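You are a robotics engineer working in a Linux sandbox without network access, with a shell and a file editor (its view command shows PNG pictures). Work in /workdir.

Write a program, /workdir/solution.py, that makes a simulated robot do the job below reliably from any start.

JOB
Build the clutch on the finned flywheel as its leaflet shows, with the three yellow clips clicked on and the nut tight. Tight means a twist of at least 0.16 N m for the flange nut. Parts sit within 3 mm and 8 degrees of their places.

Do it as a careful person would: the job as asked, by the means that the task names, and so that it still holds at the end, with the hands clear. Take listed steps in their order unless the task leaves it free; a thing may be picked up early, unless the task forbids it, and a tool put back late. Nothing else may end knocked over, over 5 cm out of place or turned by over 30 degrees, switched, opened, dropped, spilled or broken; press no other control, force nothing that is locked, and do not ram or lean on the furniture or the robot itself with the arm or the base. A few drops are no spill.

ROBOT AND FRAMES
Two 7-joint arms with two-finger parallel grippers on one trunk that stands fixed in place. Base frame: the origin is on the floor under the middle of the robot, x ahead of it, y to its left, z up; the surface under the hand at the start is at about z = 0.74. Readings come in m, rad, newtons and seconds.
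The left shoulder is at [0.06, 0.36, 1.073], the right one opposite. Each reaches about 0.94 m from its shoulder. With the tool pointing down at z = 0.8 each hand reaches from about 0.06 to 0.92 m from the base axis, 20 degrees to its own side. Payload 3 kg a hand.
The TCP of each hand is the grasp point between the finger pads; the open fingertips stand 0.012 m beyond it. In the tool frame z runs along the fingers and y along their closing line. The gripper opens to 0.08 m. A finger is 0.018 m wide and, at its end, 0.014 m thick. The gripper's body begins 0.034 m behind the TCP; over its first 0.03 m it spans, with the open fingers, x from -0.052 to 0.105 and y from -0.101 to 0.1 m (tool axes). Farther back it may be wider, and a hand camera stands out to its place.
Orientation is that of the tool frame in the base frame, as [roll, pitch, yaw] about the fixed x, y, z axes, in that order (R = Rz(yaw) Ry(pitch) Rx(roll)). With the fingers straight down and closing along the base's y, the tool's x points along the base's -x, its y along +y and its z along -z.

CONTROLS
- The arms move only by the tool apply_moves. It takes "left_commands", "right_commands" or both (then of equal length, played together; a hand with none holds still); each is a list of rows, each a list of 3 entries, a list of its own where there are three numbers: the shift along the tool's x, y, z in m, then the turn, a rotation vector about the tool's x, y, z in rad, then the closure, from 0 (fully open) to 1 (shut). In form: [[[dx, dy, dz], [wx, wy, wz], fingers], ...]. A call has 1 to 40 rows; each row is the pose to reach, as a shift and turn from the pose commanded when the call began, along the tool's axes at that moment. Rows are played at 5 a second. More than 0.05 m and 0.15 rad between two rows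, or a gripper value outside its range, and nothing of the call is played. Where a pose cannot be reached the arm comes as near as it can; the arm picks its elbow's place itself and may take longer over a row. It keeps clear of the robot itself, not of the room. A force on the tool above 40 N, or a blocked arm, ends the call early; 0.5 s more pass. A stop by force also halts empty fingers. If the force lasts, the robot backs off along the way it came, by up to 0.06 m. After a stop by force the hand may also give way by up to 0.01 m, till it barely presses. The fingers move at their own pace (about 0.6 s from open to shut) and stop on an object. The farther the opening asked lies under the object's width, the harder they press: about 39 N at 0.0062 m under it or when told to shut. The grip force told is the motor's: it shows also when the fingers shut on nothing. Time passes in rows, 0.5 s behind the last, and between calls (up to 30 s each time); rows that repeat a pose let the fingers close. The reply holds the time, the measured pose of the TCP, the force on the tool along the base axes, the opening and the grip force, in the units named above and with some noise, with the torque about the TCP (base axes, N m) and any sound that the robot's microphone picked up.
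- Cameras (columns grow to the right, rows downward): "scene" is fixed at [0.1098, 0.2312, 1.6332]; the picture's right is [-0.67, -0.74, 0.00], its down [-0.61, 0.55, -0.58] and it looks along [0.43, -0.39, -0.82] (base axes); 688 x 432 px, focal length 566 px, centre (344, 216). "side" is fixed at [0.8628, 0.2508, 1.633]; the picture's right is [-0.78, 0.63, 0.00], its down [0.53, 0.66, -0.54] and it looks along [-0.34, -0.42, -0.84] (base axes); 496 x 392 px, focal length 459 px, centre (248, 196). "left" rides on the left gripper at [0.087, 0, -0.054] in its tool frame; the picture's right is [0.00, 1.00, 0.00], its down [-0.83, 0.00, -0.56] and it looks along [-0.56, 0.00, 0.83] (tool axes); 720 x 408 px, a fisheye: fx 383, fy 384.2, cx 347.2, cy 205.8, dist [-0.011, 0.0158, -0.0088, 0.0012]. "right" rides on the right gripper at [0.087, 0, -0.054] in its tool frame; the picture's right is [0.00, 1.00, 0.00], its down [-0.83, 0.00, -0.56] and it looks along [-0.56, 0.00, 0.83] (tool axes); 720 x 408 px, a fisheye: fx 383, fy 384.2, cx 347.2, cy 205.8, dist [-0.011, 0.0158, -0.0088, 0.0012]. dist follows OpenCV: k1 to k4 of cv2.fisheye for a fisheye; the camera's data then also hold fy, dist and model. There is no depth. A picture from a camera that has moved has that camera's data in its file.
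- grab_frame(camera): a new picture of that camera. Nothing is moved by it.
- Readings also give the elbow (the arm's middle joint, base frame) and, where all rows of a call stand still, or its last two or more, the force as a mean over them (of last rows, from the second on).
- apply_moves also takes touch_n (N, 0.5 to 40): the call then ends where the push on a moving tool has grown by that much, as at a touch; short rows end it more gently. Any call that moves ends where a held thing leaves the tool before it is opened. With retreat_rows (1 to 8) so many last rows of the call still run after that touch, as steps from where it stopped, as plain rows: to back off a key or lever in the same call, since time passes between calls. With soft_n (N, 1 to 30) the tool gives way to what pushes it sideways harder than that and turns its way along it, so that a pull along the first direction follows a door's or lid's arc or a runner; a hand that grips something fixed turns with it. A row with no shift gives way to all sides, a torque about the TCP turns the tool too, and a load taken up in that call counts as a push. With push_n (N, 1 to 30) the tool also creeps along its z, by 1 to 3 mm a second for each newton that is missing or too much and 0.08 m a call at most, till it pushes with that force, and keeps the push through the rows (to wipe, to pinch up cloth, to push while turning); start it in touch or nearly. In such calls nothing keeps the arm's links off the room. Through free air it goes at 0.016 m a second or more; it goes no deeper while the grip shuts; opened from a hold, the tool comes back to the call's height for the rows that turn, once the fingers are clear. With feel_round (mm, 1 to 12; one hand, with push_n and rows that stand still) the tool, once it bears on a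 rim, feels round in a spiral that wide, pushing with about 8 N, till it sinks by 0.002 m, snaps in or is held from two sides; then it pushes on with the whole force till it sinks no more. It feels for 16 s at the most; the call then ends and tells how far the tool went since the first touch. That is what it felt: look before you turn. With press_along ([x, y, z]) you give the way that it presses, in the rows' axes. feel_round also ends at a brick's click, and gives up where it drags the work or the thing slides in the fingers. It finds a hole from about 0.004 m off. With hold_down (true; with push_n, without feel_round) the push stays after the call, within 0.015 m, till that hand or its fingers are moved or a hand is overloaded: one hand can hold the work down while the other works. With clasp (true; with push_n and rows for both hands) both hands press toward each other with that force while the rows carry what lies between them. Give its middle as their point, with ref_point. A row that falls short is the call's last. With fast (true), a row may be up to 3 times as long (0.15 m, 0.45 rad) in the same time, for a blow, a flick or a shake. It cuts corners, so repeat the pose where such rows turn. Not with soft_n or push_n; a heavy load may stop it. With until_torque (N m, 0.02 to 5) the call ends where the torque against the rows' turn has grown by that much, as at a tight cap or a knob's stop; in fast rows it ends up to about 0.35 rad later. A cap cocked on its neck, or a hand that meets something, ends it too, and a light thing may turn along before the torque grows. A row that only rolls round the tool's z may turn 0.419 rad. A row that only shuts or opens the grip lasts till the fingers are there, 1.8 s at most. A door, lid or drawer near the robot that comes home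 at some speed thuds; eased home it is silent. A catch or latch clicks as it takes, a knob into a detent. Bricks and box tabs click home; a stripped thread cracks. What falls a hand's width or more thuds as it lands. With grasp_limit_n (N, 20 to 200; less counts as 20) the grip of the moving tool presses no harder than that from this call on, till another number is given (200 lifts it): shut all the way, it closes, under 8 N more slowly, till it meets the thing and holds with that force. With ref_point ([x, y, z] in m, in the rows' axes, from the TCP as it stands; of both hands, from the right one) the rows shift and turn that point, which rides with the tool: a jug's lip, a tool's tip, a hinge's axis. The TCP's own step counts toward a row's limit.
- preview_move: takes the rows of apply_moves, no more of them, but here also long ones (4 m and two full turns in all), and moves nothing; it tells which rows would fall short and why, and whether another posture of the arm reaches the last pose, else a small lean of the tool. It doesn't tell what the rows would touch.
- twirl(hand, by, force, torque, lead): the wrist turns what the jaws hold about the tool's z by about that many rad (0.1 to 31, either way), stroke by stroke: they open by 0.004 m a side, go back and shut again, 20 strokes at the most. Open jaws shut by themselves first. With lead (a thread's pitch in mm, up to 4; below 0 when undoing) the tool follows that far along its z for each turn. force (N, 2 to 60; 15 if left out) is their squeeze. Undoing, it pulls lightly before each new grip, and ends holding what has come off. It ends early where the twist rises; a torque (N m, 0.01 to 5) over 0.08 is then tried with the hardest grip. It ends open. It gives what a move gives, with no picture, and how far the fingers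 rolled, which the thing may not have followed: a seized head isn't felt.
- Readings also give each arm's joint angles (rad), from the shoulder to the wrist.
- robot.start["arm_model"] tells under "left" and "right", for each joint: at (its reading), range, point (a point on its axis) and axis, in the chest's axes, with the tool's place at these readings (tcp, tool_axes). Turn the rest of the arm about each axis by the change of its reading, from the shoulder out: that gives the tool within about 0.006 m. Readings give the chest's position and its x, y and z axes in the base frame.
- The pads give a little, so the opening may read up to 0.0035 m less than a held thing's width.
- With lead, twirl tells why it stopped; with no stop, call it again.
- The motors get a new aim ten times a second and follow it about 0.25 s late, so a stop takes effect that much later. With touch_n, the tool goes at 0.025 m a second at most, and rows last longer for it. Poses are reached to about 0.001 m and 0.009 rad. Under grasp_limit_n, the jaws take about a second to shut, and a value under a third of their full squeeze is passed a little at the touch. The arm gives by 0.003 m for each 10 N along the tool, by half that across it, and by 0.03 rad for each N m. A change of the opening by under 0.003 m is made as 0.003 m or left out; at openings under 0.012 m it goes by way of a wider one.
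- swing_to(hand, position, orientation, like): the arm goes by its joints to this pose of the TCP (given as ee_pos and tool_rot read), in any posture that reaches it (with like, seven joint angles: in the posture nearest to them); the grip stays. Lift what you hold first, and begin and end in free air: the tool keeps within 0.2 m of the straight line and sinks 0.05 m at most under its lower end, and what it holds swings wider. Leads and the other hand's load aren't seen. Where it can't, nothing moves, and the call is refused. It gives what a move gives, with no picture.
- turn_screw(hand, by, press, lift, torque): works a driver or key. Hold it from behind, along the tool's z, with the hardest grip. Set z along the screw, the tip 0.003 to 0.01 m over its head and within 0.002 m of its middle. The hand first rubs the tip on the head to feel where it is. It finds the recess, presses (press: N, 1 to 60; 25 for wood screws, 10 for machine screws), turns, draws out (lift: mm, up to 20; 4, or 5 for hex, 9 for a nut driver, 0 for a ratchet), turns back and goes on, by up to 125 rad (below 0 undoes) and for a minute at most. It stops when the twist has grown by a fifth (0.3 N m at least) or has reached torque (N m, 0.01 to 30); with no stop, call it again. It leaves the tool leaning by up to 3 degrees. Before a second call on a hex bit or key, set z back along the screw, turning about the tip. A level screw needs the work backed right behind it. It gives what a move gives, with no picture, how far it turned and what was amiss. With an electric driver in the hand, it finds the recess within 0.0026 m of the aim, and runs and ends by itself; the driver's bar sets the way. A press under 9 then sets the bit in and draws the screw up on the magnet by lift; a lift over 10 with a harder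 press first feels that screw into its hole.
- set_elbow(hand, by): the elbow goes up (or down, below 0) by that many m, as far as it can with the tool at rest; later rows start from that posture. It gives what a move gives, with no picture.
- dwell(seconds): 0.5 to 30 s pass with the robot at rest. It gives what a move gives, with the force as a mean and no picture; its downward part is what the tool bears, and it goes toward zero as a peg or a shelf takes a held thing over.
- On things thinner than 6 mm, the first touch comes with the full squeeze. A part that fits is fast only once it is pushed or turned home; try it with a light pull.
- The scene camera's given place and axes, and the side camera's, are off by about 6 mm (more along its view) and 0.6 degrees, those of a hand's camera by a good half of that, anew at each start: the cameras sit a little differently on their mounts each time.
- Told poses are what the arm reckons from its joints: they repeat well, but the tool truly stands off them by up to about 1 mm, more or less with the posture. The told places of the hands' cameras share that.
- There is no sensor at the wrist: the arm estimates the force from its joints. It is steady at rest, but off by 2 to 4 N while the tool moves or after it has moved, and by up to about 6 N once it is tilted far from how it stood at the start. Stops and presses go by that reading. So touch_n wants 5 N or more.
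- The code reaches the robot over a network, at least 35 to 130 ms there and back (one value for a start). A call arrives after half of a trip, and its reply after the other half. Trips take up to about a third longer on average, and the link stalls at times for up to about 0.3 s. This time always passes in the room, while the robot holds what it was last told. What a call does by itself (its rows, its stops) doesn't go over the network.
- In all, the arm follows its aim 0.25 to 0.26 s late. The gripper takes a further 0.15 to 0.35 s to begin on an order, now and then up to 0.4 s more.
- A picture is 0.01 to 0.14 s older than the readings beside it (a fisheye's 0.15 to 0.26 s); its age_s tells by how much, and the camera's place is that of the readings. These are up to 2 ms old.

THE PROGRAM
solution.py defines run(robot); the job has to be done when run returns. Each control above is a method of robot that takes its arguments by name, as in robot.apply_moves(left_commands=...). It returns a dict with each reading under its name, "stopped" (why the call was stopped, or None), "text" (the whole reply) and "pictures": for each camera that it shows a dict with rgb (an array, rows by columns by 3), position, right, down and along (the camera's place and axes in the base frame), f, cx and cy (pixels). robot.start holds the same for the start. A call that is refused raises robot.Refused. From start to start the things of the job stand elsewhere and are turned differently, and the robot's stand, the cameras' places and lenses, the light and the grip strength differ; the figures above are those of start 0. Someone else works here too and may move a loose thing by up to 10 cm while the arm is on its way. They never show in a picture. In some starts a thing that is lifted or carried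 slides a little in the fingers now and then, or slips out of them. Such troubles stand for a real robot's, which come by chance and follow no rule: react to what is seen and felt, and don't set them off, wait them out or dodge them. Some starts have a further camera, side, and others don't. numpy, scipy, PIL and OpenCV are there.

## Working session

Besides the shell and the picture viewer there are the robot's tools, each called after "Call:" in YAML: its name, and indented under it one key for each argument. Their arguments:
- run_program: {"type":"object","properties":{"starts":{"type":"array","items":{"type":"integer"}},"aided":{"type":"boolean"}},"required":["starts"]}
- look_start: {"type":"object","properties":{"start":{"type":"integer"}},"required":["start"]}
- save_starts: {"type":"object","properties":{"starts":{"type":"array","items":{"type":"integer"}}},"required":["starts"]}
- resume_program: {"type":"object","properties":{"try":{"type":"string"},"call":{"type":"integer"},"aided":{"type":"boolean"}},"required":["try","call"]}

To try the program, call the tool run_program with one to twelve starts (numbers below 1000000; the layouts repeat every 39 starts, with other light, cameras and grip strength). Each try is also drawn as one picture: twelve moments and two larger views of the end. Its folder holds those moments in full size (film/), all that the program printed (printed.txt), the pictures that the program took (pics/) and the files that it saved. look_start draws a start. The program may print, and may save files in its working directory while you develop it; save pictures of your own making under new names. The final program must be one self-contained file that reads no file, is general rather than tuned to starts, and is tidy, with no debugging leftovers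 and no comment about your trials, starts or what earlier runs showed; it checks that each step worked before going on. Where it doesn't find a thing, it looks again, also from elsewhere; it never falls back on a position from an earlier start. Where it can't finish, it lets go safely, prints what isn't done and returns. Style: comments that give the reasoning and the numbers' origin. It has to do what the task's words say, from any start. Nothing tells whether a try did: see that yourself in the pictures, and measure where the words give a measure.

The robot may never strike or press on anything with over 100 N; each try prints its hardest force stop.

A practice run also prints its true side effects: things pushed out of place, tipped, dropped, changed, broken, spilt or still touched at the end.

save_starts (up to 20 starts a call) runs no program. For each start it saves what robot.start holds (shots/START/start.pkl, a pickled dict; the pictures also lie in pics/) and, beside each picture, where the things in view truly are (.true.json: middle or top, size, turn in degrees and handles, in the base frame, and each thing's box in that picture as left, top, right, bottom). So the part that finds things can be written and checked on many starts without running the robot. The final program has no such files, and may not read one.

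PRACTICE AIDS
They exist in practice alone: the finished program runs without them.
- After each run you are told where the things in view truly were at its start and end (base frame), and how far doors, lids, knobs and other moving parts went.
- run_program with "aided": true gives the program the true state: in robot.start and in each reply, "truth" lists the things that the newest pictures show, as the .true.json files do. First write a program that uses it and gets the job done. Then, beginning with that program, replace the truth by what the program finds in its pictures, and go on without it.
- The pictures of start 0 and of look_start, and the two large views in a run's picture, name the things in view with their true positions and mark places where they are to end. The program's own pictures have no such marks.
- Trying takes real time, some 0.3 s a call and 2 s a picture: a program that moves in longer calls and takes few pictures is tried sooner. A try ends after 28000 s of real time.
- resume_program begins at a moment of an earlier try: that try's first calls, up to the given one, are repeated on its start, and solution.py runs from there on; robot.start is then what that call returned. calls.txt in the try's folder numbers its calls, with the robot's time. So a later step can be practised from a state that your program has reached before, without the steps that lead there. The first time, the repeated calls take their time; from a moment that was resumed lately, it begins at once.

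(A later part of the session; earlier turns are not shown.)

```bash
cd /workdir && sed -n 262,560p src/70_job.py
```

```text
        self.use(hand)
        self.attempt = (hand, *grip.stance(part)[:2])
        self.travel(hand, *grip.stance(part))
        view = hand.look()
        for other in self.bench.loose:
            if other is not part and apart(other.middle, part.middle) < 0.09:
                pose = fit([view], other.shape, other.pose, on_table(other.shape), (10, 6, 3, 2))
                if match([view], other.shape, pose) > 0.7:
                    other.pose = pose
        if part is self.bench.flywheel:
            self.locate_flywheel(view)
        # An upright part shows 80 % of its edges or more, a shoe on its back still 60 %.
        elif not self.locate(view, part, 0.7):
            self.find_again(part)

    def take(self, part, grip):
        """Grip a part, see how it sits in the fingers, and lift it by 15 mm."""
        hand, shape, hold = grip.hand, part.shape, grip.hold
        self.use(hand)
        if MM < abs(hand.opening - grip.opening) < 4 * MM:      # the gripper may leave out so small a change
            hand.set_jaws(grip.opening + 8 * MM)
        hand.set_jaws(grip.opening)
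        pos, yaw, lean = grip.stance(part)
        self.attempt = (hand, pos, yaw)
        if apart(back_to(hand.pos[2], pos, yaw, lean), hand.pos) > 0.01 or hand.turn_to(yaw, lean) > 0.1:
            self.travel(hand, pos, yaw, lean)
        # The last picture is taken with the fingertips still 12 mm or more above the part.
        low = max(part.rims()[:, 2].max() + 0.012 + TIP, pos[2] + 0.03)
        self.go(hand, back_to(low, pos, yaw, lean), yaw, lean)
        view = hand.look()
        part.pose = fit([view], shape, part.pose, on_table(shape))
        if match([view], shape, part.pose) < 0.4:
            raise Trouble(f"the {shape.name} is not where it was")
        pos, yaw, lean = grip.stance(part)
        self.go(hand, back_to(low - 0.008, pos, yaw, lean), yaw, lean)
        hand.settle(back_to(low - 0.008, pos, yaw, lean))
        # A touch counts from 5 N, above the estimate's own error of 4 N; where none is expected, from 8 N.
        if hold.feel:
            self.go(hand, back_to(pos[2] + 3 * MM, pos, yaw, lean), pace=0.004, touch_n=8)
            self.touch_down(hand, part, pos)
        else:
            self.go(hand, pos, pace=0.004, touch_n=8)
        hand.set_jaws(0.0)
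        self.check_flat(part, grip)
        # The pads give by up to 3.5 mm. On a fallen part they may miss its flange, which is 8 mm wider than the rest.
        if not max(hold.width - (10 if part.fallen else 4) * MM, hold.width / 2) < hand.opening < hold.width + 3 * MM:
            raise Trouble(f"the jaws closed to {hand.opening / MM:.1f} mm on the {shape.name}")
        held = hand.pose.inverse() @ part.pose
        held.pos[1] -= (hand.pose.inverse()(Pose.flat(part.pose.pos, part.yaw)(hold.point)))[1]   # the jaws centre it
        view = hand.look()
        held = view.tool.inverse() @ refit(view, shape, view.tool @ held, on_table(shape), heading(yaw))
        hand.load, self.attempt = Load(part, grip, held), None
        self.go(hand, back_to(hand.pos[2] + 0.015, hand.pos, hand.yaw, lean), pace=0.005)

    def touch_down(self, hand, part, pos):
        """Set the open fingertips on what the part lies on, which should be met with the TCP at pos."""
        if hand.move(pos - 4 * MM * UP, pace=0.0006, touch_n=5):
            raise Trouble("the fingertips did not touch down")
        if self.bench.racked(part):
            # A fingertip beyond the rack's edge would strike it as the jaws shut, so they slide to its middle first.
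            rack = self.bench.rack.pose
            off = rack.inverse()(hand.pose((0, 0, TIP)))[1]
            if abs(off) > MM:
                hand.move(hand.pos - off * rack.axes[:, 1], pace=0.001, touch_n=8)
        if part.shape is SHIM:
            # So thin a part is held fast only by fingertips that bear down firmly; 3 mm more make 5 to 8 N.
            hand.move(hand.pos - 3 * MM * UP)

    def measure_load(self, hand, view):
        """See whether the load still sits as it was taken.

        One camera cannot tell how far along its line of sight a part is; that was known only while the part lay
        on the table. So it is fitted across that line alone, and once it has slid it has to be taken anew.
        """
        load, shape = hand.load, hand.load.part.shape
        start = view.tool @ load.as_taken
        sight = start(shape.middle + shape.height / 2 * UP) - view.camera.pos
        across = np.cross(sight, view.tool.axes[:, 1]) / np.linalg.norm(sight)
        doubt = spread(0, 0, 0.02, 0.03 * bool(shape.period))
        doubt[:3, :2] = np.c_[across, 0.5 * view.tool.axes[:, 1]] * MM
        pose = refit(view, shape, start, doubt, across)
        load.held = view.tool.inverse() @ pose
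        # A part that sits still is found within 0.3 mm, with 60 % of its edges or more.
        if (match([view], shape, pose) < 0.45 or pose.tilt > 0.12
                or np.linalg.norm(pose(shape.middle) - start(shape.middle)) > 0.7 * MM):
            raise Slid(f"the {shape.name} has slid in the fingers")
        Part(shape, pose).hide_in(view)

    def put_down(self, hand, near, suits=lambda part: True):
        """Set the load on the bare table, at a place and turn that suit what is to follow."""
        load, lean = hand.load, hand.load.grip.last_lean
        part, shape = load.part, load.part.shape
        obstacles, hang = self.bench.obstacles(part), load.hang(lean)
        opening = max(load.grip.hold.opening, load.width + 6 * MM)
        for place in free_places(self.bench, part, near)[:1500:3]:      # neighbouring places are much alike
            tries = []
            for yaw in ALL_ROUND[::2]:
                yaw = hand.wound(yaw, place)
                pos = np.append(load.tcp_for(place, yaw, lean, shape.middle)[:2], place[2] + hang)
                tries.append((effort(hand, obstacles, pos, yaw, lean, opening), pos, yaw))
            for cost, pos, yaw in sorted(tries, key=lambda t: t[0])[:3]:
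                turned = (tool_pose(pos, yaw, lean) @ load.held).yaw if shape.period else 0.0
                part.pose = Pose.flat(place, turned) @ Pose(-shape.middle)
                if cost < np.inf and hand.can_descend(pos, yaw, lean) and suits(part):
                    return self.set_down(hand, pos, yaw, lean, opening)
        raise Trouble(f"there is no free place for the {shape.name}")

    def set_down(self, hand, pos, yaw, lean, opening):
        """Take the load to the stance in which it rests on the table, and let it go."""
        if not self.carry(hand, pos, yaw, lean):
            self.travel(hand, pos, yaw, lean)
            self.go(hand, back_to(pos[2] + 0.02, pos, yaw, lean), pace=0.015)
        hand.move(pos - 0.5 * MM * UP, pace=0.003, touch_n=6)
        self.check_load(hand)
        hand.load.part.axis = (hand.pose @ hand.load.held).axes[:, 2]
        if hand.load.held is ON_EDGE:       # it might stay standing, so one of the opened fingers pushes it over
            hand.set_jaws(opening)
            hand.move(hand.pose((0, opening / 2 + 6 * MM, 0)), pace=0.004, touch_n=8)
        self.release(hand, opening)

    def release(self, hand, opening):
        """Open the jaws and draw them back along the fingers."""
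        hand.set_jaws(opening)
        hand.load = None
        self.rise(hand)


# ---------------------------------------------------------------------------
# The job
# ---------------------------------------------------------------------------

STROKE = 4 * TURN / 6           # four flats of the nut, well within the last joint's range
LEAD = 1.25 * MM / TURN         # the M8 stud's thread, per rad
TIGHT = 0.16                    # N m, as asked
SLOPE = 0.85                    # the tilt at which a loose part slides, even at a friction of 1
PATIENCE = 20                   # setbacks after which the job is given up


class Job(Handler):
    """Puts the parts onto the flywheel. The worker is the hand that does so."""

    def __init__(self, robot):
        super().__init__(robot)
        self.worker, self.calibrated = None, []
        self.moves = 0              # how often a part was moved since the last one was seated
        self.tipped = []            # the yaws toward which the flywheel has been tipped

    def build(self):
        """The leaflet's order: shims, shoes, clips, bush, drum, nut."""
        setbacks, ready = 0, False
        for shape, seats in SEATS.items():
            while self.bench.count_seated(shape) < len(seats):
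                try:
                    if not ready:
                        self.prepare()
                        ready = True
                    if self.bench.pending:
                        self.make_sure(*self.bench.pending)
                    else:
                        self.mount(shape)
                except Trouble as trouble:
                    setbacks += 1
                    print(f"Setback {setbacks}: {trouble}.")
                    if setbacks >= PATIENCE:
                        raise
                    self.bench.mishaps += [self.attempt] * bool(self.attempt)
                    self.let_go()
                    ready, self.attempt = False, None

    def let_go(self):
        """Put down what is held and draw the hands back."""
        for hand in self.hands:
            for _ in range(2):
                try:
                    if hand.load:
                        self.bench.note(pending=None)
                        self.put_down(hand, self.staging())
                except Trouble as trouble:
                    print(f"While putting down: {trouble}.")
            if hand.load:       # then it is set on whatever is below it
                hand.move(np.append(hand.pos[:2], self.bench.level + TIP), pace=0.005, touch_n=6)
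                hand.load = None
            if hand.closure == 1:
                hand.set_jaws(hand.opening + 8 * MM)
            for lean in (hand.lean, 0.0):       # along the fingers, or failing that straight up
                if hand.pos[2] < self.free_height(hand) - 3 * MM:
                    hand.move(back_to(self.free_height(hand), hand.pos, hand.yaw, lean), pace=0.015)

    def staging(self):
        """A point between the flywheel and the robot's middle, near which parts are put down."""
        return (self.bench.flywheel.middle + (0.5, -0.1 if self.worker is self.hands[1] else 0.1, 0)) / 2

    def prepare(self):
        """Find everything, see that a hand can work all round the flywheel, and measure that closely."""
        bench = self.bench
        self.survey()
        if any(map(bench.missing, KIT)):
            self.survey(again=True)
        self.look_at_shims()
        self.find_fallen()
        flywheel = bench.flywheel
        by_nearness = sorted(self.hands, key=lambda h: apart(h.shoulder, flywheel.middle) - 0.1 * (h is self.worker))
        able = [hand for hand in by_nearness if can_work(bench, hand, flywheel.middle)]
        self.worker = hand = (able or by_nearness)[0]
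        if not able or any(in_the_way(bench, part, self.hands) is flywheel for part in bench.loose):
            self.fetch(flywheel, flywheel.middle, self.suits_flywheel)
        self.use(hand)
        hand.set_jaws(WIDE)
        # A first picture from higher up finds the flywheel. Three more, from all round, calibrate the camera.
        views = []
        for i, turn in enumerate((-0.7,) if hand in self.calibrated else (-0.7, -2.1, 0.7, 2.1)):
            yaw = hand.mid_yaw(flywheel.middle) - hand.out * turn
            self.travel(hand, flywheel.middle + (0.1 + 0.04 * (i == 0)) * UP + 0.015 * heading(yaw), yaw)
            views.append(hand.look())
            if i == 0:
                self.locate_flywheel(views[0])
        if hand not in self.calibrated:
            flywheel.pose = calibrate(hand, views, flywheel.shape, flywheel.pose)
            if match(views, flywheel.shape, flywheel.pose) < 0.55:
                raise Trouble("the pictures of the flywheel do not agree")
            bench.level = flywheel.pose.pos[2]
            self.calibrated.append(hand)

    def suits_flywheel(self, flywheel):
        """A place that stays good even if the flywheel is set down 10 mm off."""
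        return (can_work(self.bench, self.worker, flywheel.middle + (0.01, 0, 0))
                and not any(in_the_way(self.bench, part, self.hands) is flywheel for part in self.bench.loose))

    def fetch(self, part, near, suits):
        """Bring a part to where the working hand can take it upright, with either hand and leaning if need be."""
        for examined in (False, True):      # the closer look may change the choice
            grip = fetching_grip(self.bench, part, sorted(self.hands, key=lambda hand: hand is not self.worker))
            if not grip:
                raise Trouble(f"no hand can get at the {part.shape.name}")
            if not examined:
                self.examine(part, grip)
        self.take(part, grip)
        self.put_down(grip.hand, near, suits)

    def mount(self, shape):
        """Get one more part of this kind onto the flywheel, or at least nearer to it."""
        bench, hand = self.bench, self.worker
        parts = [part for part in bench.loose if part.shape is shape]
        hand.snapped = False
        self.moves += 1
        if self.moves % 12 == 0:        # even a part on its head and out of reach takes only half as many
            raise Trouble("moving parts about does not help")
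        if bench.missing(shape):
            # It may have fallen onto the flywheel: onto a seat, or else beside one.
            if any(self.make_sure(shape, seat) for seat in free_seats(bench, shape)):
                return
            self.tip_flywheel()
            raise Trouble(f"a {shape.name} was not to be seen on the table")
        part = min(parts, key=lambda p: (not straight_on(bench, p, hand), apart(p.middle, bench.flywheel.middle)))
        plan = straight_on(bench, part, hand)
        if plan:
            self.examine(part, plan[0])
            plan = straight_on(bench, part, hand)
        if not plan:
            other = in_the_way(bench, part, self.hands)
            if other is bench.flywheel:
                return self.fetch(other, other.middle, self.suits_flywheel)
            if other:
                return self.fetch(other, self.staging(), lambda p: straight_on(bench, p, hand))
            return self.fetch(part, self.staging(), lambda p: straight_on(bench, p, hand))
        grip, seat = plan
        self.take(part, grip)
        try:
            self.put_on(part, seat)
        except Slid as slid:
            print(f"Putting it back, as {slid}.")
            bench.note(pending=None)
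            self.put_down(hand, self.staging(), lambda p: straight_on(bench, p, hand))

    def put_on(self, part, seat):
        """Each kind of part has its own way in, which returns False where the part lands on the pin's tip instead."""
        bench, hand, shape = self.bench, self.worker, part.shape
        insert = {SHIM: self.drop_shim, SHOE: self.lower_shoe, CLIP: self.click_clip,
                  BUSH: self.lower_bush, DRUM: self.lower_drum, NUT: self.start_nut}[shape]
        # The yaw is chosen once: so low, a turn to another one would sweep the fingers through the shaft.
        hand.load.yaw = seat_yaw(bench, shape, seat, hand.load.grip)[1]
        self.bring_over(seat)
        if not any(insert(self.line_up(seat)) for _ in range(2)):
            raise Trouble(f"the {shape.name} would not go on")
        bench.loose.remove(part)
        self.release(hand, hand.opening + 8 * MM)
        bench.note(pending=(shape, seat))
        if not self.make_sure(shape, seat):
            raise Trouble(f"the {shape.name} is not on its seat")

    def tip_flywheel(self):
        """Tip it over its rim, so that what lies loose on it slides off. Seated parts stay on their pins.

        It is tipped along the jaws' closing line; across that line it would only swivel between the pads.
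        """
        bench, hand, flywheel = self.bench, self.worker, self.bench.flywheel
        obstacles = bench.obstacles(flywheel)

        def path(grip, toward):
```

```bash
cd /workdir && cat src/60_plan.py
```

```text
# ---------------------------------------------------------------------------
# Choosing grips and places
# ---------------------------------------------------------------------------

ALL_ROUND = np.arange(24) * TURN / 24
# Leaning gains reach, or room at a wall. With the fingertips 2 mm over the table, the gripper's
# body stays 5 mm clear of it at the one end of this range, and the camera at the other.
LEANS = (-0.8, -0.7, -0.6, -0.45, -0.3, -0.15, 0.0, 0.15, 0.3, 0.4)

# A shoe is held end to end, from its pivot boss to the far corner of its lining:
# only there do the fingers fit in between its neighbours on the flywheel.
SHOE_GRIP = (20.6, 17.05, 5.5)

# The places on the flywheel, in the leaflet's order. A clip that has clicked covers the top 5.8 mm of its pivot.
# The leaflet's view from above shows the drum's holes 30 degrees from the pivots. The nut bears on the bush.
SEATS = {
    SHIM: [Pose(np.append(p, DISC_TOP) * MM) for p in PIVOTS],
    SHOE: [Pose.flat((DISC_TOP + SHIM_THICK) * MM * UP, a) for a in THIRDS],
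    CLIP: [Pose(np.append(p, 33.8) * MM) for p in PIVOTS],
    BUSH: [Pose(COLLAR_TOP * MM * UP)],
    DRUM: [Pose.flat(DRUM_SEAT * MM * UP, TURN / 12)],
    NUT: [Pose((COLLAR_TOP + BUSH_TOP) * MM * UP)],
}


class Hold:
    """A way to hold a part, in its own frame and in mm.

    point    where the middle between the fingertips goes
    turns    the tool's yaws that it allows
    opening  of the jaws on their way down
    width    of the part between them
    feel     the fingertips first touch what the part lies on
    final    the part can go onto the flywheel when held so
    cost     what counts against it, on the scale of effort
    rights   the change of the tool's lean that would bring a fallen part upright
    """

    def __init__(self, point, turns, opening, width, feel=False, final=True, cost=0, rights=0.0):
        self.point, self.opening, self.width = np.array(point) * MM, opening * MM, width * MM
        self.turns, self.feel, self.final, self.cost, self.rights = turns, feel, final, cost, rights


def closing_along(way):
    """The two yaws of the tool at which the jaws close along this direction."""
    return bearing(way) + np.array([0.5, -0.5]) * np.pi


def fallen_holds(bench, part):
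    """The jaws close along a level line across the part, so that a change of lean rolls it toward upright."""
    shape, axis = part.shape, part.pose.axes[:, 2]
    # Where each part is taken, and its width there.
    centre, width = {SHIM: ((0, 0, 0.8), 16.8), SHOE: (SHOE_GRIP, 51.5), CLIP: ((0, 0, 4.3), 13.7),
                     BUSH: ((0, 0, 10), 27.7), DRUM: ((0, 0, 33), 34), NUT: ((0, 0, 4), 26.9)}[shape]

    def point(centre):
        """The fingertips go 7 mm below it, so that it lies well between the pads, but stay off the table."""
        there = part.pose(np.array(centre) * MM)
        return (np.append(there[:2], max(there[2] - 7 * MM, bench.level + 1.5 * MM)) - part.pose.pos) / MM

    if shape is SHOE:
        yaws = closing_along(part.pose.axes @ heading(SHOE_TURN + np.pi / 2))
    else:
        yaws = ALL_ROUND if part.pose.tilt > 2.9 else bearing(axis) + np.array([0, np.pi])
    # A part on its head is always rolled away from the camera. The last quarter of the way it falls by itself.
    ways = [Hold(point(centre), [yaw], width + 10, width, final=False,
                 rights=0.72 * (wrap(np.arctan2(axis @ heading(yaw), axis[2]) + 0.25) - 0.25)) for yaw in yaws]
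    # Failing that, it is moved to where there is more room: held by its faces, or a shoe on its back across its curve.
    if abs(axis[2]) < 0.4:
        length = shape.height / MM
        ways.append(Hold(point(shape.middle / MM + length / 2 * UP), closing_along(axis),
                         length + 14, length, final=False, cost=60))
    elif shape is SHOE:
        ways.append(Hold(point(26.4 * heading(0.8)), closing_along(part.pose.axes @ heading(0.8)),
                         34, 21.8, final=False, cost=60))
    return ways


def rack_holds(bench, shim):
    """A shim that leans on a rib cannot go straight onto its pin; it is first laid flat on the table.

    The rack is 26 mm wide, so fingertips that are to stand on it open to only 20 mm.
    """
    ends, off, flat = bench.rack.yaw + np.array([0, np.pi]), bench.off_rib(shim.middle), shim.pose.tilt < 0.1
    if flat and abs(off) < 7:
        # Where it overhangs its rib on both sides, the fingertips can go below it and close along the rack.
        return ([Hold((0, 0, -2), ends + np.pi / 2, 24, 16.8)] * bool(abs(off) < 2)
                + [Hold((0, 0, 0), ends, 20, 16.8, feel=True, cost=2)])
    # Between the ribs the jaws close across the rack, 1.5 mm clear of the nearest rib.
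    shift = np.sign(off) * max(15.5 - abs(off), 0) * heading(bench.rack.yaw)
    return [Hold(shift, ends, 20, 16.8, feel=True) if flat else Hold(shift - 2 * UP, ends, 22, 16.8, final=False)]


def holds(bench, part):
    """The heights keep the gripper's body, 46 mm above the fingertips, off the stud once a part is seated."""
    if part is bench.flywheel:
        # It is held by its shaft, or by the stud once the bush covers that.
        if bench.count_seated(BUSH):
            return [Hold((0, 0, 63), ALL_ROUND, 24, 8)]
        return [Hold((0, 0, 44), ALL_ROUND, 26, 11.8)]
    if bench.racked(part):
        return rack_holds(bench, part)
    if part.fallen:
        return fallen_holds(bench, part)
    return {
        SHIM: [Hold((0, 0, 0), ALL_ROUND, 24, 16.8, feel=True)],
        # Just to fetch it, a shoe may also be held across its curve, best in the middle.
        SHOE: [Hold(SHOE_GRIP, SHOE_TURN + np.array([0, np.pi]), 60, 51.5)]
        + [Hold(26.4 * heading(a) + 4 * UP, closing_along(heading(a)), 34, 21.8, final=False, cost=3 * abs(a - 0.8))
           for a in (0.4, 0.6, 0.8, 1.0, 1.2)],
        # As a clip snaps on, the hand lunges; the pads then slide on it and take the blow before they reach the shoe.
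        CLIP: [Hold((0, 0, 3.5), ALL_ROUND, 24, 13.7)],
        BUSH: [Hold((0, 0, 18), ALL_ROUND, 36, 21.5)],
        # The drum would swivel between the pads when pushed; fingertips on its web keep it level.
        DRUM: [Hold((0, 0, DRUM_WEB), ALL_ROUND, 44, 34, feel=True)],
        NUT: [Hold((0, 0, 5), np.pi / 2 + np.arange(6) * TURN / 6, 34, 19),
              Hold((0, 0, 5), ALL_ROUND, 34, 20.5, final=False, cost=1.5)],      # off its flats
    }[part.shape]


def effort(hand, obstacles, pos, yaw, lean, opening):
    """How ill a pose suits the hand; without end if it is out of reach or leaves under 3 mm of room.

    Hardly any room counts 3, as do the steepest leans and the longest reach. The wrist's turn only breaks ties.
    """
    stretch = hand.stretch(pos, yaw, lean)
    if stretch > REACH + 0.017 * bool(lean):        # a leaning hand only fetches, for which it needs no fine feel
        return np.inf
    if lean and hand.stretch(back_to(HOVER, pos, yaw, lean), yaw, lean) > REACH:
        return np.inf
    room = hand.room(obstacles, tool_pose(pos, yaw, lean), opening)
    if room < 3 * MM:
        return np.inf
    return (3 * (1 - room / 0.03) ** 2 + 4 * abs(lean) + 15 * max(lean - 0.3, 0)
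            + 3 * (max(stretch - 0.67, 0) / 0.04) ** 2 + 0.1 * abs(yaw - bearing(pos - hand.shoulder)))


class Grip:
    """A hold as one hand takes it.

    aside is how far from the middle of the pads the part is taken. With a sweep of 1 or -1 the jaws go
    down wide open, with one finger beside the part; as they close, that finger pushes it to their middle.
    """

    def __init__(self, hand, hold, turn, lean, aside=0.0, sweep=0):
        self.hand, self.hold, self.turn, self.lean, self.aside, self.sweep = hand, hold, turn, lean, aside, sweep
        self.opening = WIDE if sweep else hold.opening
        self.last_lean = np.clip(lean + hold.rights, LEANS[0], LEANS[-1])      # the lean at which it is put down

    def stance(self, part):
        """Position, yaw and lean of the tool."""
        tips = Pose.flat(part.pose.pos, part.yaw)(self.hold.point)
        yaw = self.hand.wound(part.yaw + self.turn, tips)
        # A leaning finger takes the part 4 mm from its low corner, which stays at the hold's height.
        # A part that is to be rolled is taken nearer the middle, as the other corner will be the low one.
        inset = (8 if self.hold.rights else 4) * MM
        pad = ((9 * MM - inset) * np.sign(self.lean) + self.aside, self.sweep * (WIDE - self.hold.opening) / 2, TIP)
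        return tips + inset * abs(np.sin(self.lean)) * UP - tool_axes(yaw, self.lean) @ pad, yaw, self.lean


def grips(bench, part, hands, leans=(0.0,), sweeps=(0,), without=None):
    """All grips that are possible where the part lies, as (effort, grip), best first. The first hand is preferred."""
    racked = bench.racked(part)
    obstacles = bench.obstacles(part, without, bench.rack if racked else None)
    # A part that is narrower than a finger and touches something else can only be taken by the pads' edge.
    asides = (0, 5.5 * MM, -5.5 * MM) if part.shape in (SHIM, CLIP) and not racked else (0,)

    def rate(grip):
        pos, yaw, lean = grip.stance(part)
        # A grip like one that has failed is tried again only if the others are much worse.
        failed = sum(hand is grip.hand and apart(pos, p) < 0.02 and abs(yaw - y) < 0.6 for hand, p, y in bench.mishaps)
        cost = grip.hold.cost + 2 * failed + 2.5 * bool(grip.aside) + 0.3 * hands.index(grip.hand)
        if grip.hold.rights:        # above all it should roll the part as far as is wanted
            cost += 25 * abs(lean + grip.hold.rights - grip.last_lean) + 5 * abs(grip.last_lean)
        return cost + effort(grip.hand, obstacles, pos, yaw, lean, grip.opening), grip

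    tries = [Grip(hand, hold, turn, lean, aside, sweep) for hand in hands for hold in holds(bench, part)
             for turn in hold.turns for lean in leans for aside in (asides[:1] if lean else asides) for sweep in sweeps]
    return sorted((pair for pair in map(rate, tries) if pair[0] < np.inf), key=lambda pair: pair[0])


def fetching_grip(bench, part, hands, without=None):
    """The best grip, upright or leaning, with which to move a part; None if there is none."""
    # Sweeping keeps the gripper's broad body some 25 mm farther off a wall. It is the last resort.
    may_sweep = part.shape in (SHOE, CLIP, BUSH, NUT) and not part.fallen
    for sweeps in [(0,)] + [(1, -1)] * may_sweep:
        for _, grip in grips(bench, part, hands, LEANS, sweeps, without):
            if grip.hand.can_descend(*grip.stance(part)):
                return grip


def viewpoints(bench, hand, place):
    """Up to three stances from which the hand's camera sees a place, each from another side.

    Each lean has its own distance, which keeps the place near the middle of the picture.
    """
    tries = [(place + 0.11 * UP - back * heading(yaw), hand.wound(yaw, place), lean)
             for yaw in ALL_ROUND for back, lean in ((0, 0.0), (-0.03, -0.3), (0.07, 0.3))]
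    rated = [(effort(hand, bench.fixtures, *stance, WIDE), stance) for stance in tries]
    stances = []
    for cost, stance in sorted(rated, key=lambda pair: pair[0]):
        another_side = all(abs(wrap(stance[1] - other[1])) > 1.2 for other in stances)
        if cost < np.inf and another_side and hand.can_descend(*stance):
            stances.append(stance)
    return sorted(stances[:3], key=lambda stance: stance[1])


def in_the_way(bench, part, hands):
    """The neighbour that keeps the hands from a part, if there is one."""
    if not fetching_grip(bench, part, hands):
        for other in sorted([bench.flywheel] + bench.loose, key=lambda p: apart(p.middle, part.middle))[1:4]:
            if fetching_grip(bench, part, hands, other):
                return other


def seat_yaw(bench, shape, seat, grip):
    """The best yaw of the tool over a seat, as (effort, yaw)."""
    hand, target = grip.hand, bench.flywheel.pose @ seat
    ahead = bearing(target.pos - hand.shoulder)
    if shape is SHOE:
        # With the camera outside the ring of pins, the shaft hides nothing.
        tries = [(0.3 * (grip.turn == SHOE_TURN), target.yaw + grip.turn)]
    elif shape in (SHIM, CLIP):
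        inward = bearing(bench.flywheel.middle - target.pos)
        tries = [(abs(off), inward + off) for off in (0, 0.3, -0.3, 0.6, -0.6)]
    elif shape is DRUM:
        tries = [(0, ahead + wrap(target.yaw + grip.turn - ahead, DRUM.period))]
    elif shape is NUT:
        tries = [(0, hand.mid_yaw(target.pos) + STROKE / 2)]        # wound back for its first stroke
    else:
        tries = [(0, ahead)]
    tries = [(cost, hand.wound(yaw, target.pos)) for cost, yaw in tries]
    return min((cost if hand.stretch(target.pos + 0.045 * UP, yaw) < np.inf else np.inf, yaw) for cost, yaw in tries)


def free_seats(bench, shape):
    taken = [seat(shape.middle) for other, seat in bench.seated if other is shape]
    return [seat for seat in SEATS[shape] if all(apart(seat(shape.middle), place) > 0.01 for place in taken)]


def straight_on(bench, part, hand):
    """The best (grip, seat) with which this hand takes the part right onto the flywheel, or None."""
    def rate(grip, seat):
        """A long turn on the way counts against it, as that can only be made high up."""
        cost, yaw = seat_yaw(bench, part.shape, seat, grip)
        return cost + 0.25 * abs(yaw - grip.stance(part)[1])

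    plans = [(cost + rate(grip, seat), grip, seat) for cost, grip in grips(bench, part, [hand])
             if grip.hold.final for seat in free_seats(bench, part.shape)]
    best = min(plans, key=lambda plan: plan[0], default=[np.inf])
    return best[1:] if best[0] < np.inf else None


def low_way(bench, hand, pos, yaw, lean):
    """Stances that take the hand's load to above pos, 10 mm over what is in the way; None if there is no room.

    The way leads round the flywheel. A part that slips then falls a short way, and beside the work.
    """
    load, shape = hand.load, hand.load.part.shape
    track = np.linspace(hand.pos, pos, 400) * (1, 1, 0)
    if load.part is not bench.flywheel:
        off = track - bench.flywheel.middle * (1, 1, 0)
        radii = np.linalg.norm(off, axis=1)
        track += off * np.maximum(min(radii[0], radii[-1], beside_flywheel(shape)) / radii - 1, 0)[:, None]
    lengths = np.append(0, np.cumsum(np.linalg.norm(np.diff(track, axis=0), axis=1)))
    shares = hand.shares(lengths[-1], yaw, lean, 0.02)
    points = np.array([np.interp(shares * lengths[-1], lengths, column) for column in track.T]).T
    stances = list(zip(points, hand.yaw + shares * (yaw - hand.yaw), hand.lean + shares * (lean - hand.lean)))
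    obstacles = bench.obstacles(load.part)
    # The hand keeps 8 mm of room, or what it has at the ends of the way. Above 0.2 m a swing does as well.
    enough = min([8 * MM] + [hand.room(bench.fixtures, tool, hand.opening) - MM
                             for tool in (hand.pose, tool_pose(pos, yaw, lean))])
    for point, *attitude in stances:
        axes = tool_axes(*attitude)
        centre = point + axes @ load.held(shape.middle)
        below = np.linalg.norm((obstacles - centre)[:, :2], axis=1) < shape.radius + 0.015
        point[2] = obstacles[below, 2].max(initial=bench.level) + 0.01 + load.hang(attitude[1])
        while hand.room(obstacles, Pose(point, axes), hand.opening) < enough and point[2] < bench.level + 0.2:
            point[2] += 5 * MM
        if point[2] >= bench.level + 0.2 or hand.stretch(point, *attitude) > REACH + 5 * MM or enough < 2 * MM:
            return None
    # Each row also clears what its neighbours have to. There is no dip on the way, and no climb of over 15 mm a row.
    heights = ndimage.maximum_filter1d(points[:, 2], 3)
    heights = np.minimum(np.maximum.accumulate(heights), np.maximum.accumulate(heights[::-1])[::-1])
    heights[[0, -1]] = np.maximum(heights[[0, -1]], (hand.pos[2], pos[2]))
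    rows = np.arange(len(heights))
    points[:, 2] = (heights - 0.015 * abs(rows - rows[:, None])).max(axis=1)
    # In the posture that this leaves it in, the arm has to get down to pos and up again.
    poses = [tool_pose(*stance) for stance in stances] + descent(pos, yaw, lean)[::-1]
    return stances if hand.can_follow(hand.joints, poses) else None


def beside_flywheel(shape):
    """The distance from the flywheel's middle at which a part would fall 10 mm clear of it."""
    return DISC.radius + shape.radius + 0.01


def can_work(bench, hand, place):
    """Whether the hand can stand upright over any pin, turned any way, with the flywheel at this place."""
    pos = place + 0.042 * UP        # the TCP is lowest when it seats a shoe
    return (hand.stretch(pos, hand.mid_yaw(pos)) < REACH - 0.035
            and all(hand.room(bench.fixtures, tool_pose(pos - RING * MM * heading(yaw), yaw), WIDE) > 8 * MM
                    for yaw in ALL_ROUND[::2]))


def free_places(bench, part, near):
    """Places on the bare table for this part, those with room all round and near the given point first."""
    others = bench.obstacles(part)
    room = spatial.KDTree(others[:, :2]).query(bench.bare[:, :2])[0] - part.shape.radius
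    # Room for the open fingers, or for the camera beside a fallen part that may have to be rolled once more.
    # The flywheel is held from above.
    ample = 0.025 if part is bench.flywheel else 0.13 if part.fallen else 0.045
    cost = np.linalg.norm((bench.bare - near)[:, :2], axis=1) + 8 * np.maximum(ample - room, 0)
    return [np.append(bench.bare[i, :2], bench.level) for i in np.argsort(cost) if room[i] > 0.012]
```

```bash
cd /workdir && cat src/50_bench.py
```

```text
# ---------------------------------------------------------------------------
# What stands where
# ---------------------------------------------------------------------------

TABLE = 0.74            # about; measured more closely at the flywheel
CELL = 5 * MM           # of the map of heights
TALL = 0.45             # height given to a wall: above the wrist at any work pose
KIT = {DRUM: 1, BUSH: 1, SHOE: 3, NUT: 1, CLIP: 3, SHIM: 3}


class Part:
    """A shape and where it was last measured to be."""

    def __init__(self, shape, pose):
        self.shape, self.pose = shape, pose
        self.axis = UP          # where its axis pointed when a hand last let go of it

    @property
    def middle(self):
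        return self.pose(self.shape.middle)

    @property
    def yaw(self):
        return self.pose.yaw if self.shape.period and not self.fallen else 0.0

    @property
    def fallen(self):
        return self.pose.tilt > UPRIGHT

    def rims(self):
        return np.vstack(corners(self.shape, self.pose))

    def hide_in(self, view):
        for points in corners(self.shape, self.pose):
            view.cover(points)


def on_table(shape):
    """The doubt in the pose of a part whose height is known."""
    return spread(3, 0.1, 0, 0.05 * bool(shape.period))


def share_coloured(view, points, colour):
    """The share of these points that the picture shows in this colour; hidden ones count half."""
    pixels = view.project(points)
    return view.tinted(pixels, colour).sum() / ((len(points) + view.shows(pixels).sum()) / 2)


def coloured(view, shape, pose):
    """Whether the part's top shows its colour; glare or a neighbour may take half of it."""
    return share_coloured(view, pose(shape.skin), shape.colour) > 0.45


def believed(view, shape, pose, least, behind=None):
    """Whether the part is there. Glare can wash a colour out, so a very good match is believed without it."""
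    return match([view], shape, pose, behind) > (least if coloured(view, shape, pose) else 0.85)


def find(views, shape, level):
    """The likeliest poses of a part in pictures from on high, best first."""
    seen = []
    for view in views:
        # From 0.3 m up, the picture is sharp enough within 0.24 m of this point.
        ahead = view.camera.pos + 0.13 * heading(bearing(view.camera.axes[:, 2]))
        for score, pose in search(view, shape, np.append(ahead[:2], level), 0.24, max(MM, shape.radius / 30), 10):
            pose = fit([view], shape, pose, spread(2, turn=0.05), (3, 2, 2))
            # The leaflet shows the same parts, but not with wood round them. The drum may have the flywheel under it.
            around = arc(shape.radius / MM + (22 if shape is DRUM else 8), 0)[:, :3] + pose(shape.middle)
            if coloured(view, shape, pose) and share_coloured(view, around, WOOD) > 0.2:
                seen.append((score * match([view], shape, pose), pose))
    # A part scores 0.6 or more, a shim 0.5 and a laden flywheel 0.35; things that only look like them, less.
    poses, least = [], {SHIM: 0.38, DISC: 0.3}.get(shape, 0.52)
    for merit, pose in sorted(seen, key=lambda s: -s[0]):
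        if merit > least and all(apart(pose(shape.middle), p(shape.middle)) > max(shape.radius, 0.014) for p in poses):
            poses.append(pose)
    return poses


def stand_clip(views, place):
    """The pose of a clip that stands here on one of its ends. Its outline is the same either way; the bore tells."""
    bore = moved(arc(4.1, CLIP_TOP), Pose(place))
    bore_up = np.mean([~np.isnan(view.misses(bore, 3)[0]) for view in views]) > 0.6
    return Pose(place) @ CLIP_FLIPPED if bore_up else Pose(place)


def odd_spots(views, centre, half, cell, known):
    """Places where something of a part's size, but none of the known parts, hides the wood; nearest first.

    A bright part mirrors the wood in its lower faces. So several heights are tried, and one picture in four may differ.
    """
    offsets = np.arange(-half, half, cell)
    grid, odd = centre + np.stack(np.meshgrid(offsets, offsets, 0), axis=-1)[:, :, 0], False
    for height in (4, 11, 18):
        shown = wood = 0
        for view in views:
            pixels = view.project(grid + height * MM * UP)
            shown, wood = shown + view.shows(pixels), wood + view.wooden(pixels)
        odd |= (shown > 1) & (wood <= shown / 4)
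    for part in known:
        odd &= np.linalg.norm((grid - part.middle)[..., :2], axis=2) > part.shape.radius * (part.shape is not RACK)
    labels, count = ndimage.label(odd)
    patches = [grid[labels == i + 1] for i in range(count)]
    # A shim on its edge hides 25 square mm, the drum 5300.
    spots = [patch.mean(axis=0) for patch in patches if 15 < len(patch) * (cell / MM) ** 2 < 8000]
    return sorted(spots, key=lambda spot: apart(spot, centre))


def find_any_way(views, shape, spot):
    """The part as it lies at this spot, whichever way up, and how well it fits."""
    # Upright, leaning on something, on either side (a flange tips it to 1.85 rad) or on its head.
    tilts = (0, 0.5, 1.0, 1.5) if shape is SHIM else (0, 0.6, 1.57, 1.85, np.pi, -1.57)
    poses = []
    for tilt in tilts:
        for yaw in np.arange(24 if shape.period or 0 < tilt < np.pi else 1) * TURN / 24:
            # The shoe is tilted about its length; for the other parts one axis is as good as another.
            part = Part(shape, Pose(axes=spin(yaw * UP) @ spin(tilt * heading(SHOE_TURN + np.pi / 2))))
            low, high = part.rims().min(axis=0), part.rims().max(axis=0)
            start = Pose(spot - (low + high * (1, 1, 0)) / (2, 2, 1), part.pose.axes)
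            poses.append(fit(views, shape, start, spread(4, 1.5, 0.12, 0.15), (14, 9, 5, 3, 2)))
    pose = max(poses, key=lambda p: evidence(views, shape, p))
    inside = np.vstack([0.75 * rims + 0.25 * rims.mean(axis=0) for rims in corners(shape, pose)])
    # Wood in deep shade comes close to bronze.
    merit = match(views, shape, pose) * any(share_coloured(view, inside, shape.colour) > 0.4
                                            > share_coloured(view, inside, SHADED_WOOD) for view in views)
    foot = np.append(pose(shape.middle + shape.height / 2 * UP)[:2], spot[2])
    if shape is CLIP and abs(pose.axes[2, 2]) > 0.95:
        pose = stand_clip(views, foot)
    elif pose.tilt < UPRIGHT and abs(pose.pos[2] - spot[2]) < 2 * MM:
        pose = Pose.flat(foot, pose.yaw * bool(shape.period)) @ Pose(-shape.middle)
    return Part(shape, pose), merit


def find_rack(views, near):
    """Wood on wood shows faintly, and one side of a rib passes for the other; so all places along it are tried."""
    starts = [fit(views, RACK, pose, on_table(RACK))
              for view in views for _, pose in search(view, RACK, near, 0.075, 0.7 * MM, 2)]
    poses = sorted((start @ Pose((x * MM, 0, 0)) for start in starts for x in range(-58, 59, 2)),
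                   key=lambda p: -match(views, RACK, p))[:8]
    pose = likeliest(views, RACK, [fit(views, RACK, p, on_table(RACK)) for p in poses])
    if pose is None or match(views, RACK, pose) < 0.35:
        raise Trouble("the shims' rack is not to be seen")
    return Part(RACK, pose)


class Bench:
    """The table with the kit on it, and whatever else stands in the hands' way."""

    def __init__(self):
        self.level = TABLE
        self.flywheel, self.rack, self.loose = None, None, []
        self.seated = []                    # (shape, pose on the flywheel)
        self.pending = None                 # the same for a part that is not yet known to be home
        self.spots = []                     # places where something unknown has come to lie
        self.first_spots = []               # those where something lay when the kit was still complete
        self.ghosts = []                    # (shape, place) where a closer look showed no such part
        self.top = None                     # the table top, less what stands on it and is not of the kit
        self.mishaps = []                   # (hand, position, yaw) of grips that failed
        self.fixtures = np.zeros((0, 3))    # points on the walls, the leaflet and other people's things
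        self.bare = np.zeros((0, 3))        # points well inside the table top

    def parts(self):
        return [part for part in [self.flywheel, self.rack] + self.loose if part]

    def obstacles(self, *but):
        return np.vstack([self.fixtures] + [part.rims() for part in self.parts() if part not in but])

    def count_seated(self, shape):
        return sum(s is shape for s, _ in self.seated)

    def missing(self, shape):
        return self.count_seated(shape) + sum(part.shape is shape for part in self.loose) < KIT[shape]

    def on_top(self, point):
        """Whether a point lies on the table top, as that was mapped with the kit complete."""
        return self.top is None or self.top.query(point[:2])[0] < 6 * MM

    def note(self, seated=None, pending=None):
        """Keep the flywheel's shape up to date with what is on it."""
        self.seated += [seated] * bool(seated)
        self.pending = pending
        self.flywheel.shape = assembly(self.seated, pending)

    def add(self, part):
        """Take in a part that was so far mapped as something unknown."""
        self.loose.append(part)
        # The map blurs a part by some 20 mm. What is far higher than any part stays, as it must be a wall.
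        close = spatial.KDTree(part.rims()[:, :2]).query(self.fixtures[:, :2])[0] < 0.025
        self.fixtures = self.fixtures[~close | (self.fixtures[:, 2] > self.level + 0.07)]

    def racked(self, part):
        """Whether it is a shim that lies within the rack's outline."""
        if part.shape is not SHIM or not self.rack:
            return False
        return (abs(self.rack.pose.inverse()(part.middle)[:2]) < (0.062, 0.014)).all()

    def off_rib(self, point):
        """How far along the rack a point lies from the middle of the nearest rib, in mm."""
        return min((self.rack.pose.inverse()(point)[0] / MM - rib for rib in RIBS), key=abs)

    def find_rest(self, views, shim):
        """How a shim lies: flat on the table, the rack or a rib, or leaning on a rib at 35 degrees."""
        poses = []
        for height, tilt in ((0, 0), (RACK_TOP, 0), (RIB_TOP, 0), (10.5, 0.6), (10.5, -0.6)):
            centre = np.append(shim.middle[:2], self.level + height * MM)
            for _, pose in search(views[0], SHIM, centre, 0.015, 0.4 * MM, 2):
                pose = Pose(pose.pos, spin(tilt * self.rack.pose.axes[:, 1]))
                poses.append(fit(views, SHIM, pose, spread(3, 0.5, 0.1 * bool(tilt))))
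                poses[-1].pos[2] = centre[2]
        return max(poses, key=lambda p: match(views, SHIM, fit(views, SHIM, p, spread(1, 1))), default=shim.pose)

    def find_flywheel(self, views):
        """Its rim gives its place, and its pins or the parts on them its turn."""
        places = [pose.pos for pose in find(views, DISC, self.level) if self.on_top(pose.pos)][:2]
        if self.count_seated(BUSH):
            # The drum hides much of the flywheel, and is then the better mark.
            places += [pose.pos - DRUM_SEAT * MM * UP for pose in find(views, DRUM, self.level + DRUM_SEAT * MM)[:1]]
        if not places:
            raise Trouble("the flywheel is not to be seen")

        def nearest(place):
            return sorted(views, key=lambda view: apart(view.tool.pos, place))[:3]

        place = max(places, key=lambda p: sum(match([view], DISC, fit([view], DISC, Pose(p), spread(1)))
                                              for view in nearest(p)))
        whole = assembly(self.seated, self.pending)
        return Part(whole, turn_to_match(nearest(place), whole, Pose(place)))

    def take_in(self, views):
        """Find all parts anew. Each is then left out of the pictures, lest a hole in it pass for a small part."""
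        self.flywheel, self.loose = self.find_flywheel(views), []
        for view in views:
            self.flywheel.hide_in(view)
        for shape in filter(self.missing, KIT):
            # A shim lies up to 15 mm above the table; it is sought at a height in between.
            for pose in find(views, shape, self.level + 11 * MM * (shape is SHIM)):
                part = Part(shape, pose)
                ghost = any(s is shape and apart(place, part.middle) < 0.008 for s, place in self.ghosts)
                if self.missing(shape) and self.on_top(part.middle) and not ghost:
                    self.loose.append(part)
                    for view in views:
                        part.hide_in(view)
        # This square holds all that a survey pictures.
        spots = odd_spots(views, np.array([0.65, -0.12, self.level]), 0.55, 2.5 * MM, self.parts())
        self.spots = [spot for spot in spots
                      if self.on_top(spot) and all(apart(spot, first) > 0.012 for first in self.first_spots)]
        self.map_out(views)

    def map_out(self, views):
        """Map the heights: a point in the air is free if some picture shows the table behind it."""
        grid = np.stack(np.meshgrid(np.arange(0.25, 1.15, CELL), np.arange(-0.8, 0.65, CELL), self.level,
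                                    indexing="ij"), axis=-1)[:, :, 0]
        height = np.full(grid.shape[:2], TALL)
        for view in views:
            wood = abs(view.colour() - WOOD[0]) < WOOD[1]
            wood = cv2.erode(wood.astype(np.uint8) & view.clear, np.ones((3, 3), np.uint8))
            for rise in np.arange(0, 0.13, 0.01):
                free = view.sample(wood, view.project(grid + rise * UP), cv2.INTER_NEAREST) > 0
                height[free] = np.minimum(height[free], rise)
        for part in self.parts():       # these are known more closely by their shapes
            height[np.linalg.norm((grid - part.middle)[..., :2], axis=2) < part.shape.radius + 0.02] = 0
        height[(height < 0.015) & (ndimage.grey_opening(height, 3) == 0)] = 0       # specks in the grain
        # The table top is the largest level patch. Where it ends to either side, a wall is assumed.
        patches = ndimage.label(ndimage.binary_opening(height == 0, np.ones((5, 5))))[0]
        top = patches == np.bincount(patches[patches > 0]).argmax()
        height[:, ~top.any(axis=0)] = TALL
        for j in np.flatnonzero(top.any(axis=0)):
            first, last = np.flatnonzero(top[:, j])[[0, -1]]
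            # On the robot's side the table just ends. On the far side the leaflet leans back at 61 degrees.
            height[:first, j] = 0
            height[last:, j] = np.minimum(1.8 * (grid[last:, j, 0] - grid[last, j, 0]), TALL)
        # Only the tops and the steep faces are kept, as points 15 mm apart. Places to put things keep 50 mm from them.
        foot = ndimage.minimum_filter(height, 3)
        self.fixtures = np.vstack([(grid + (height - drop)[..., None] * UP)[(height - drop > foot) & (height > 0)]
                                   for drop in np.arange(0, TALL, 0.015)])
        self.bare = grid[::2, ::2][ndimage.binary_erosion(top, iterations=10)[::2, ::2]]
        if self.top is None and not any(map(self.missing, KIT)):
            self.top, self.first_spots = spatial.KDTree(grid[top][:, :2]), self.spots
```

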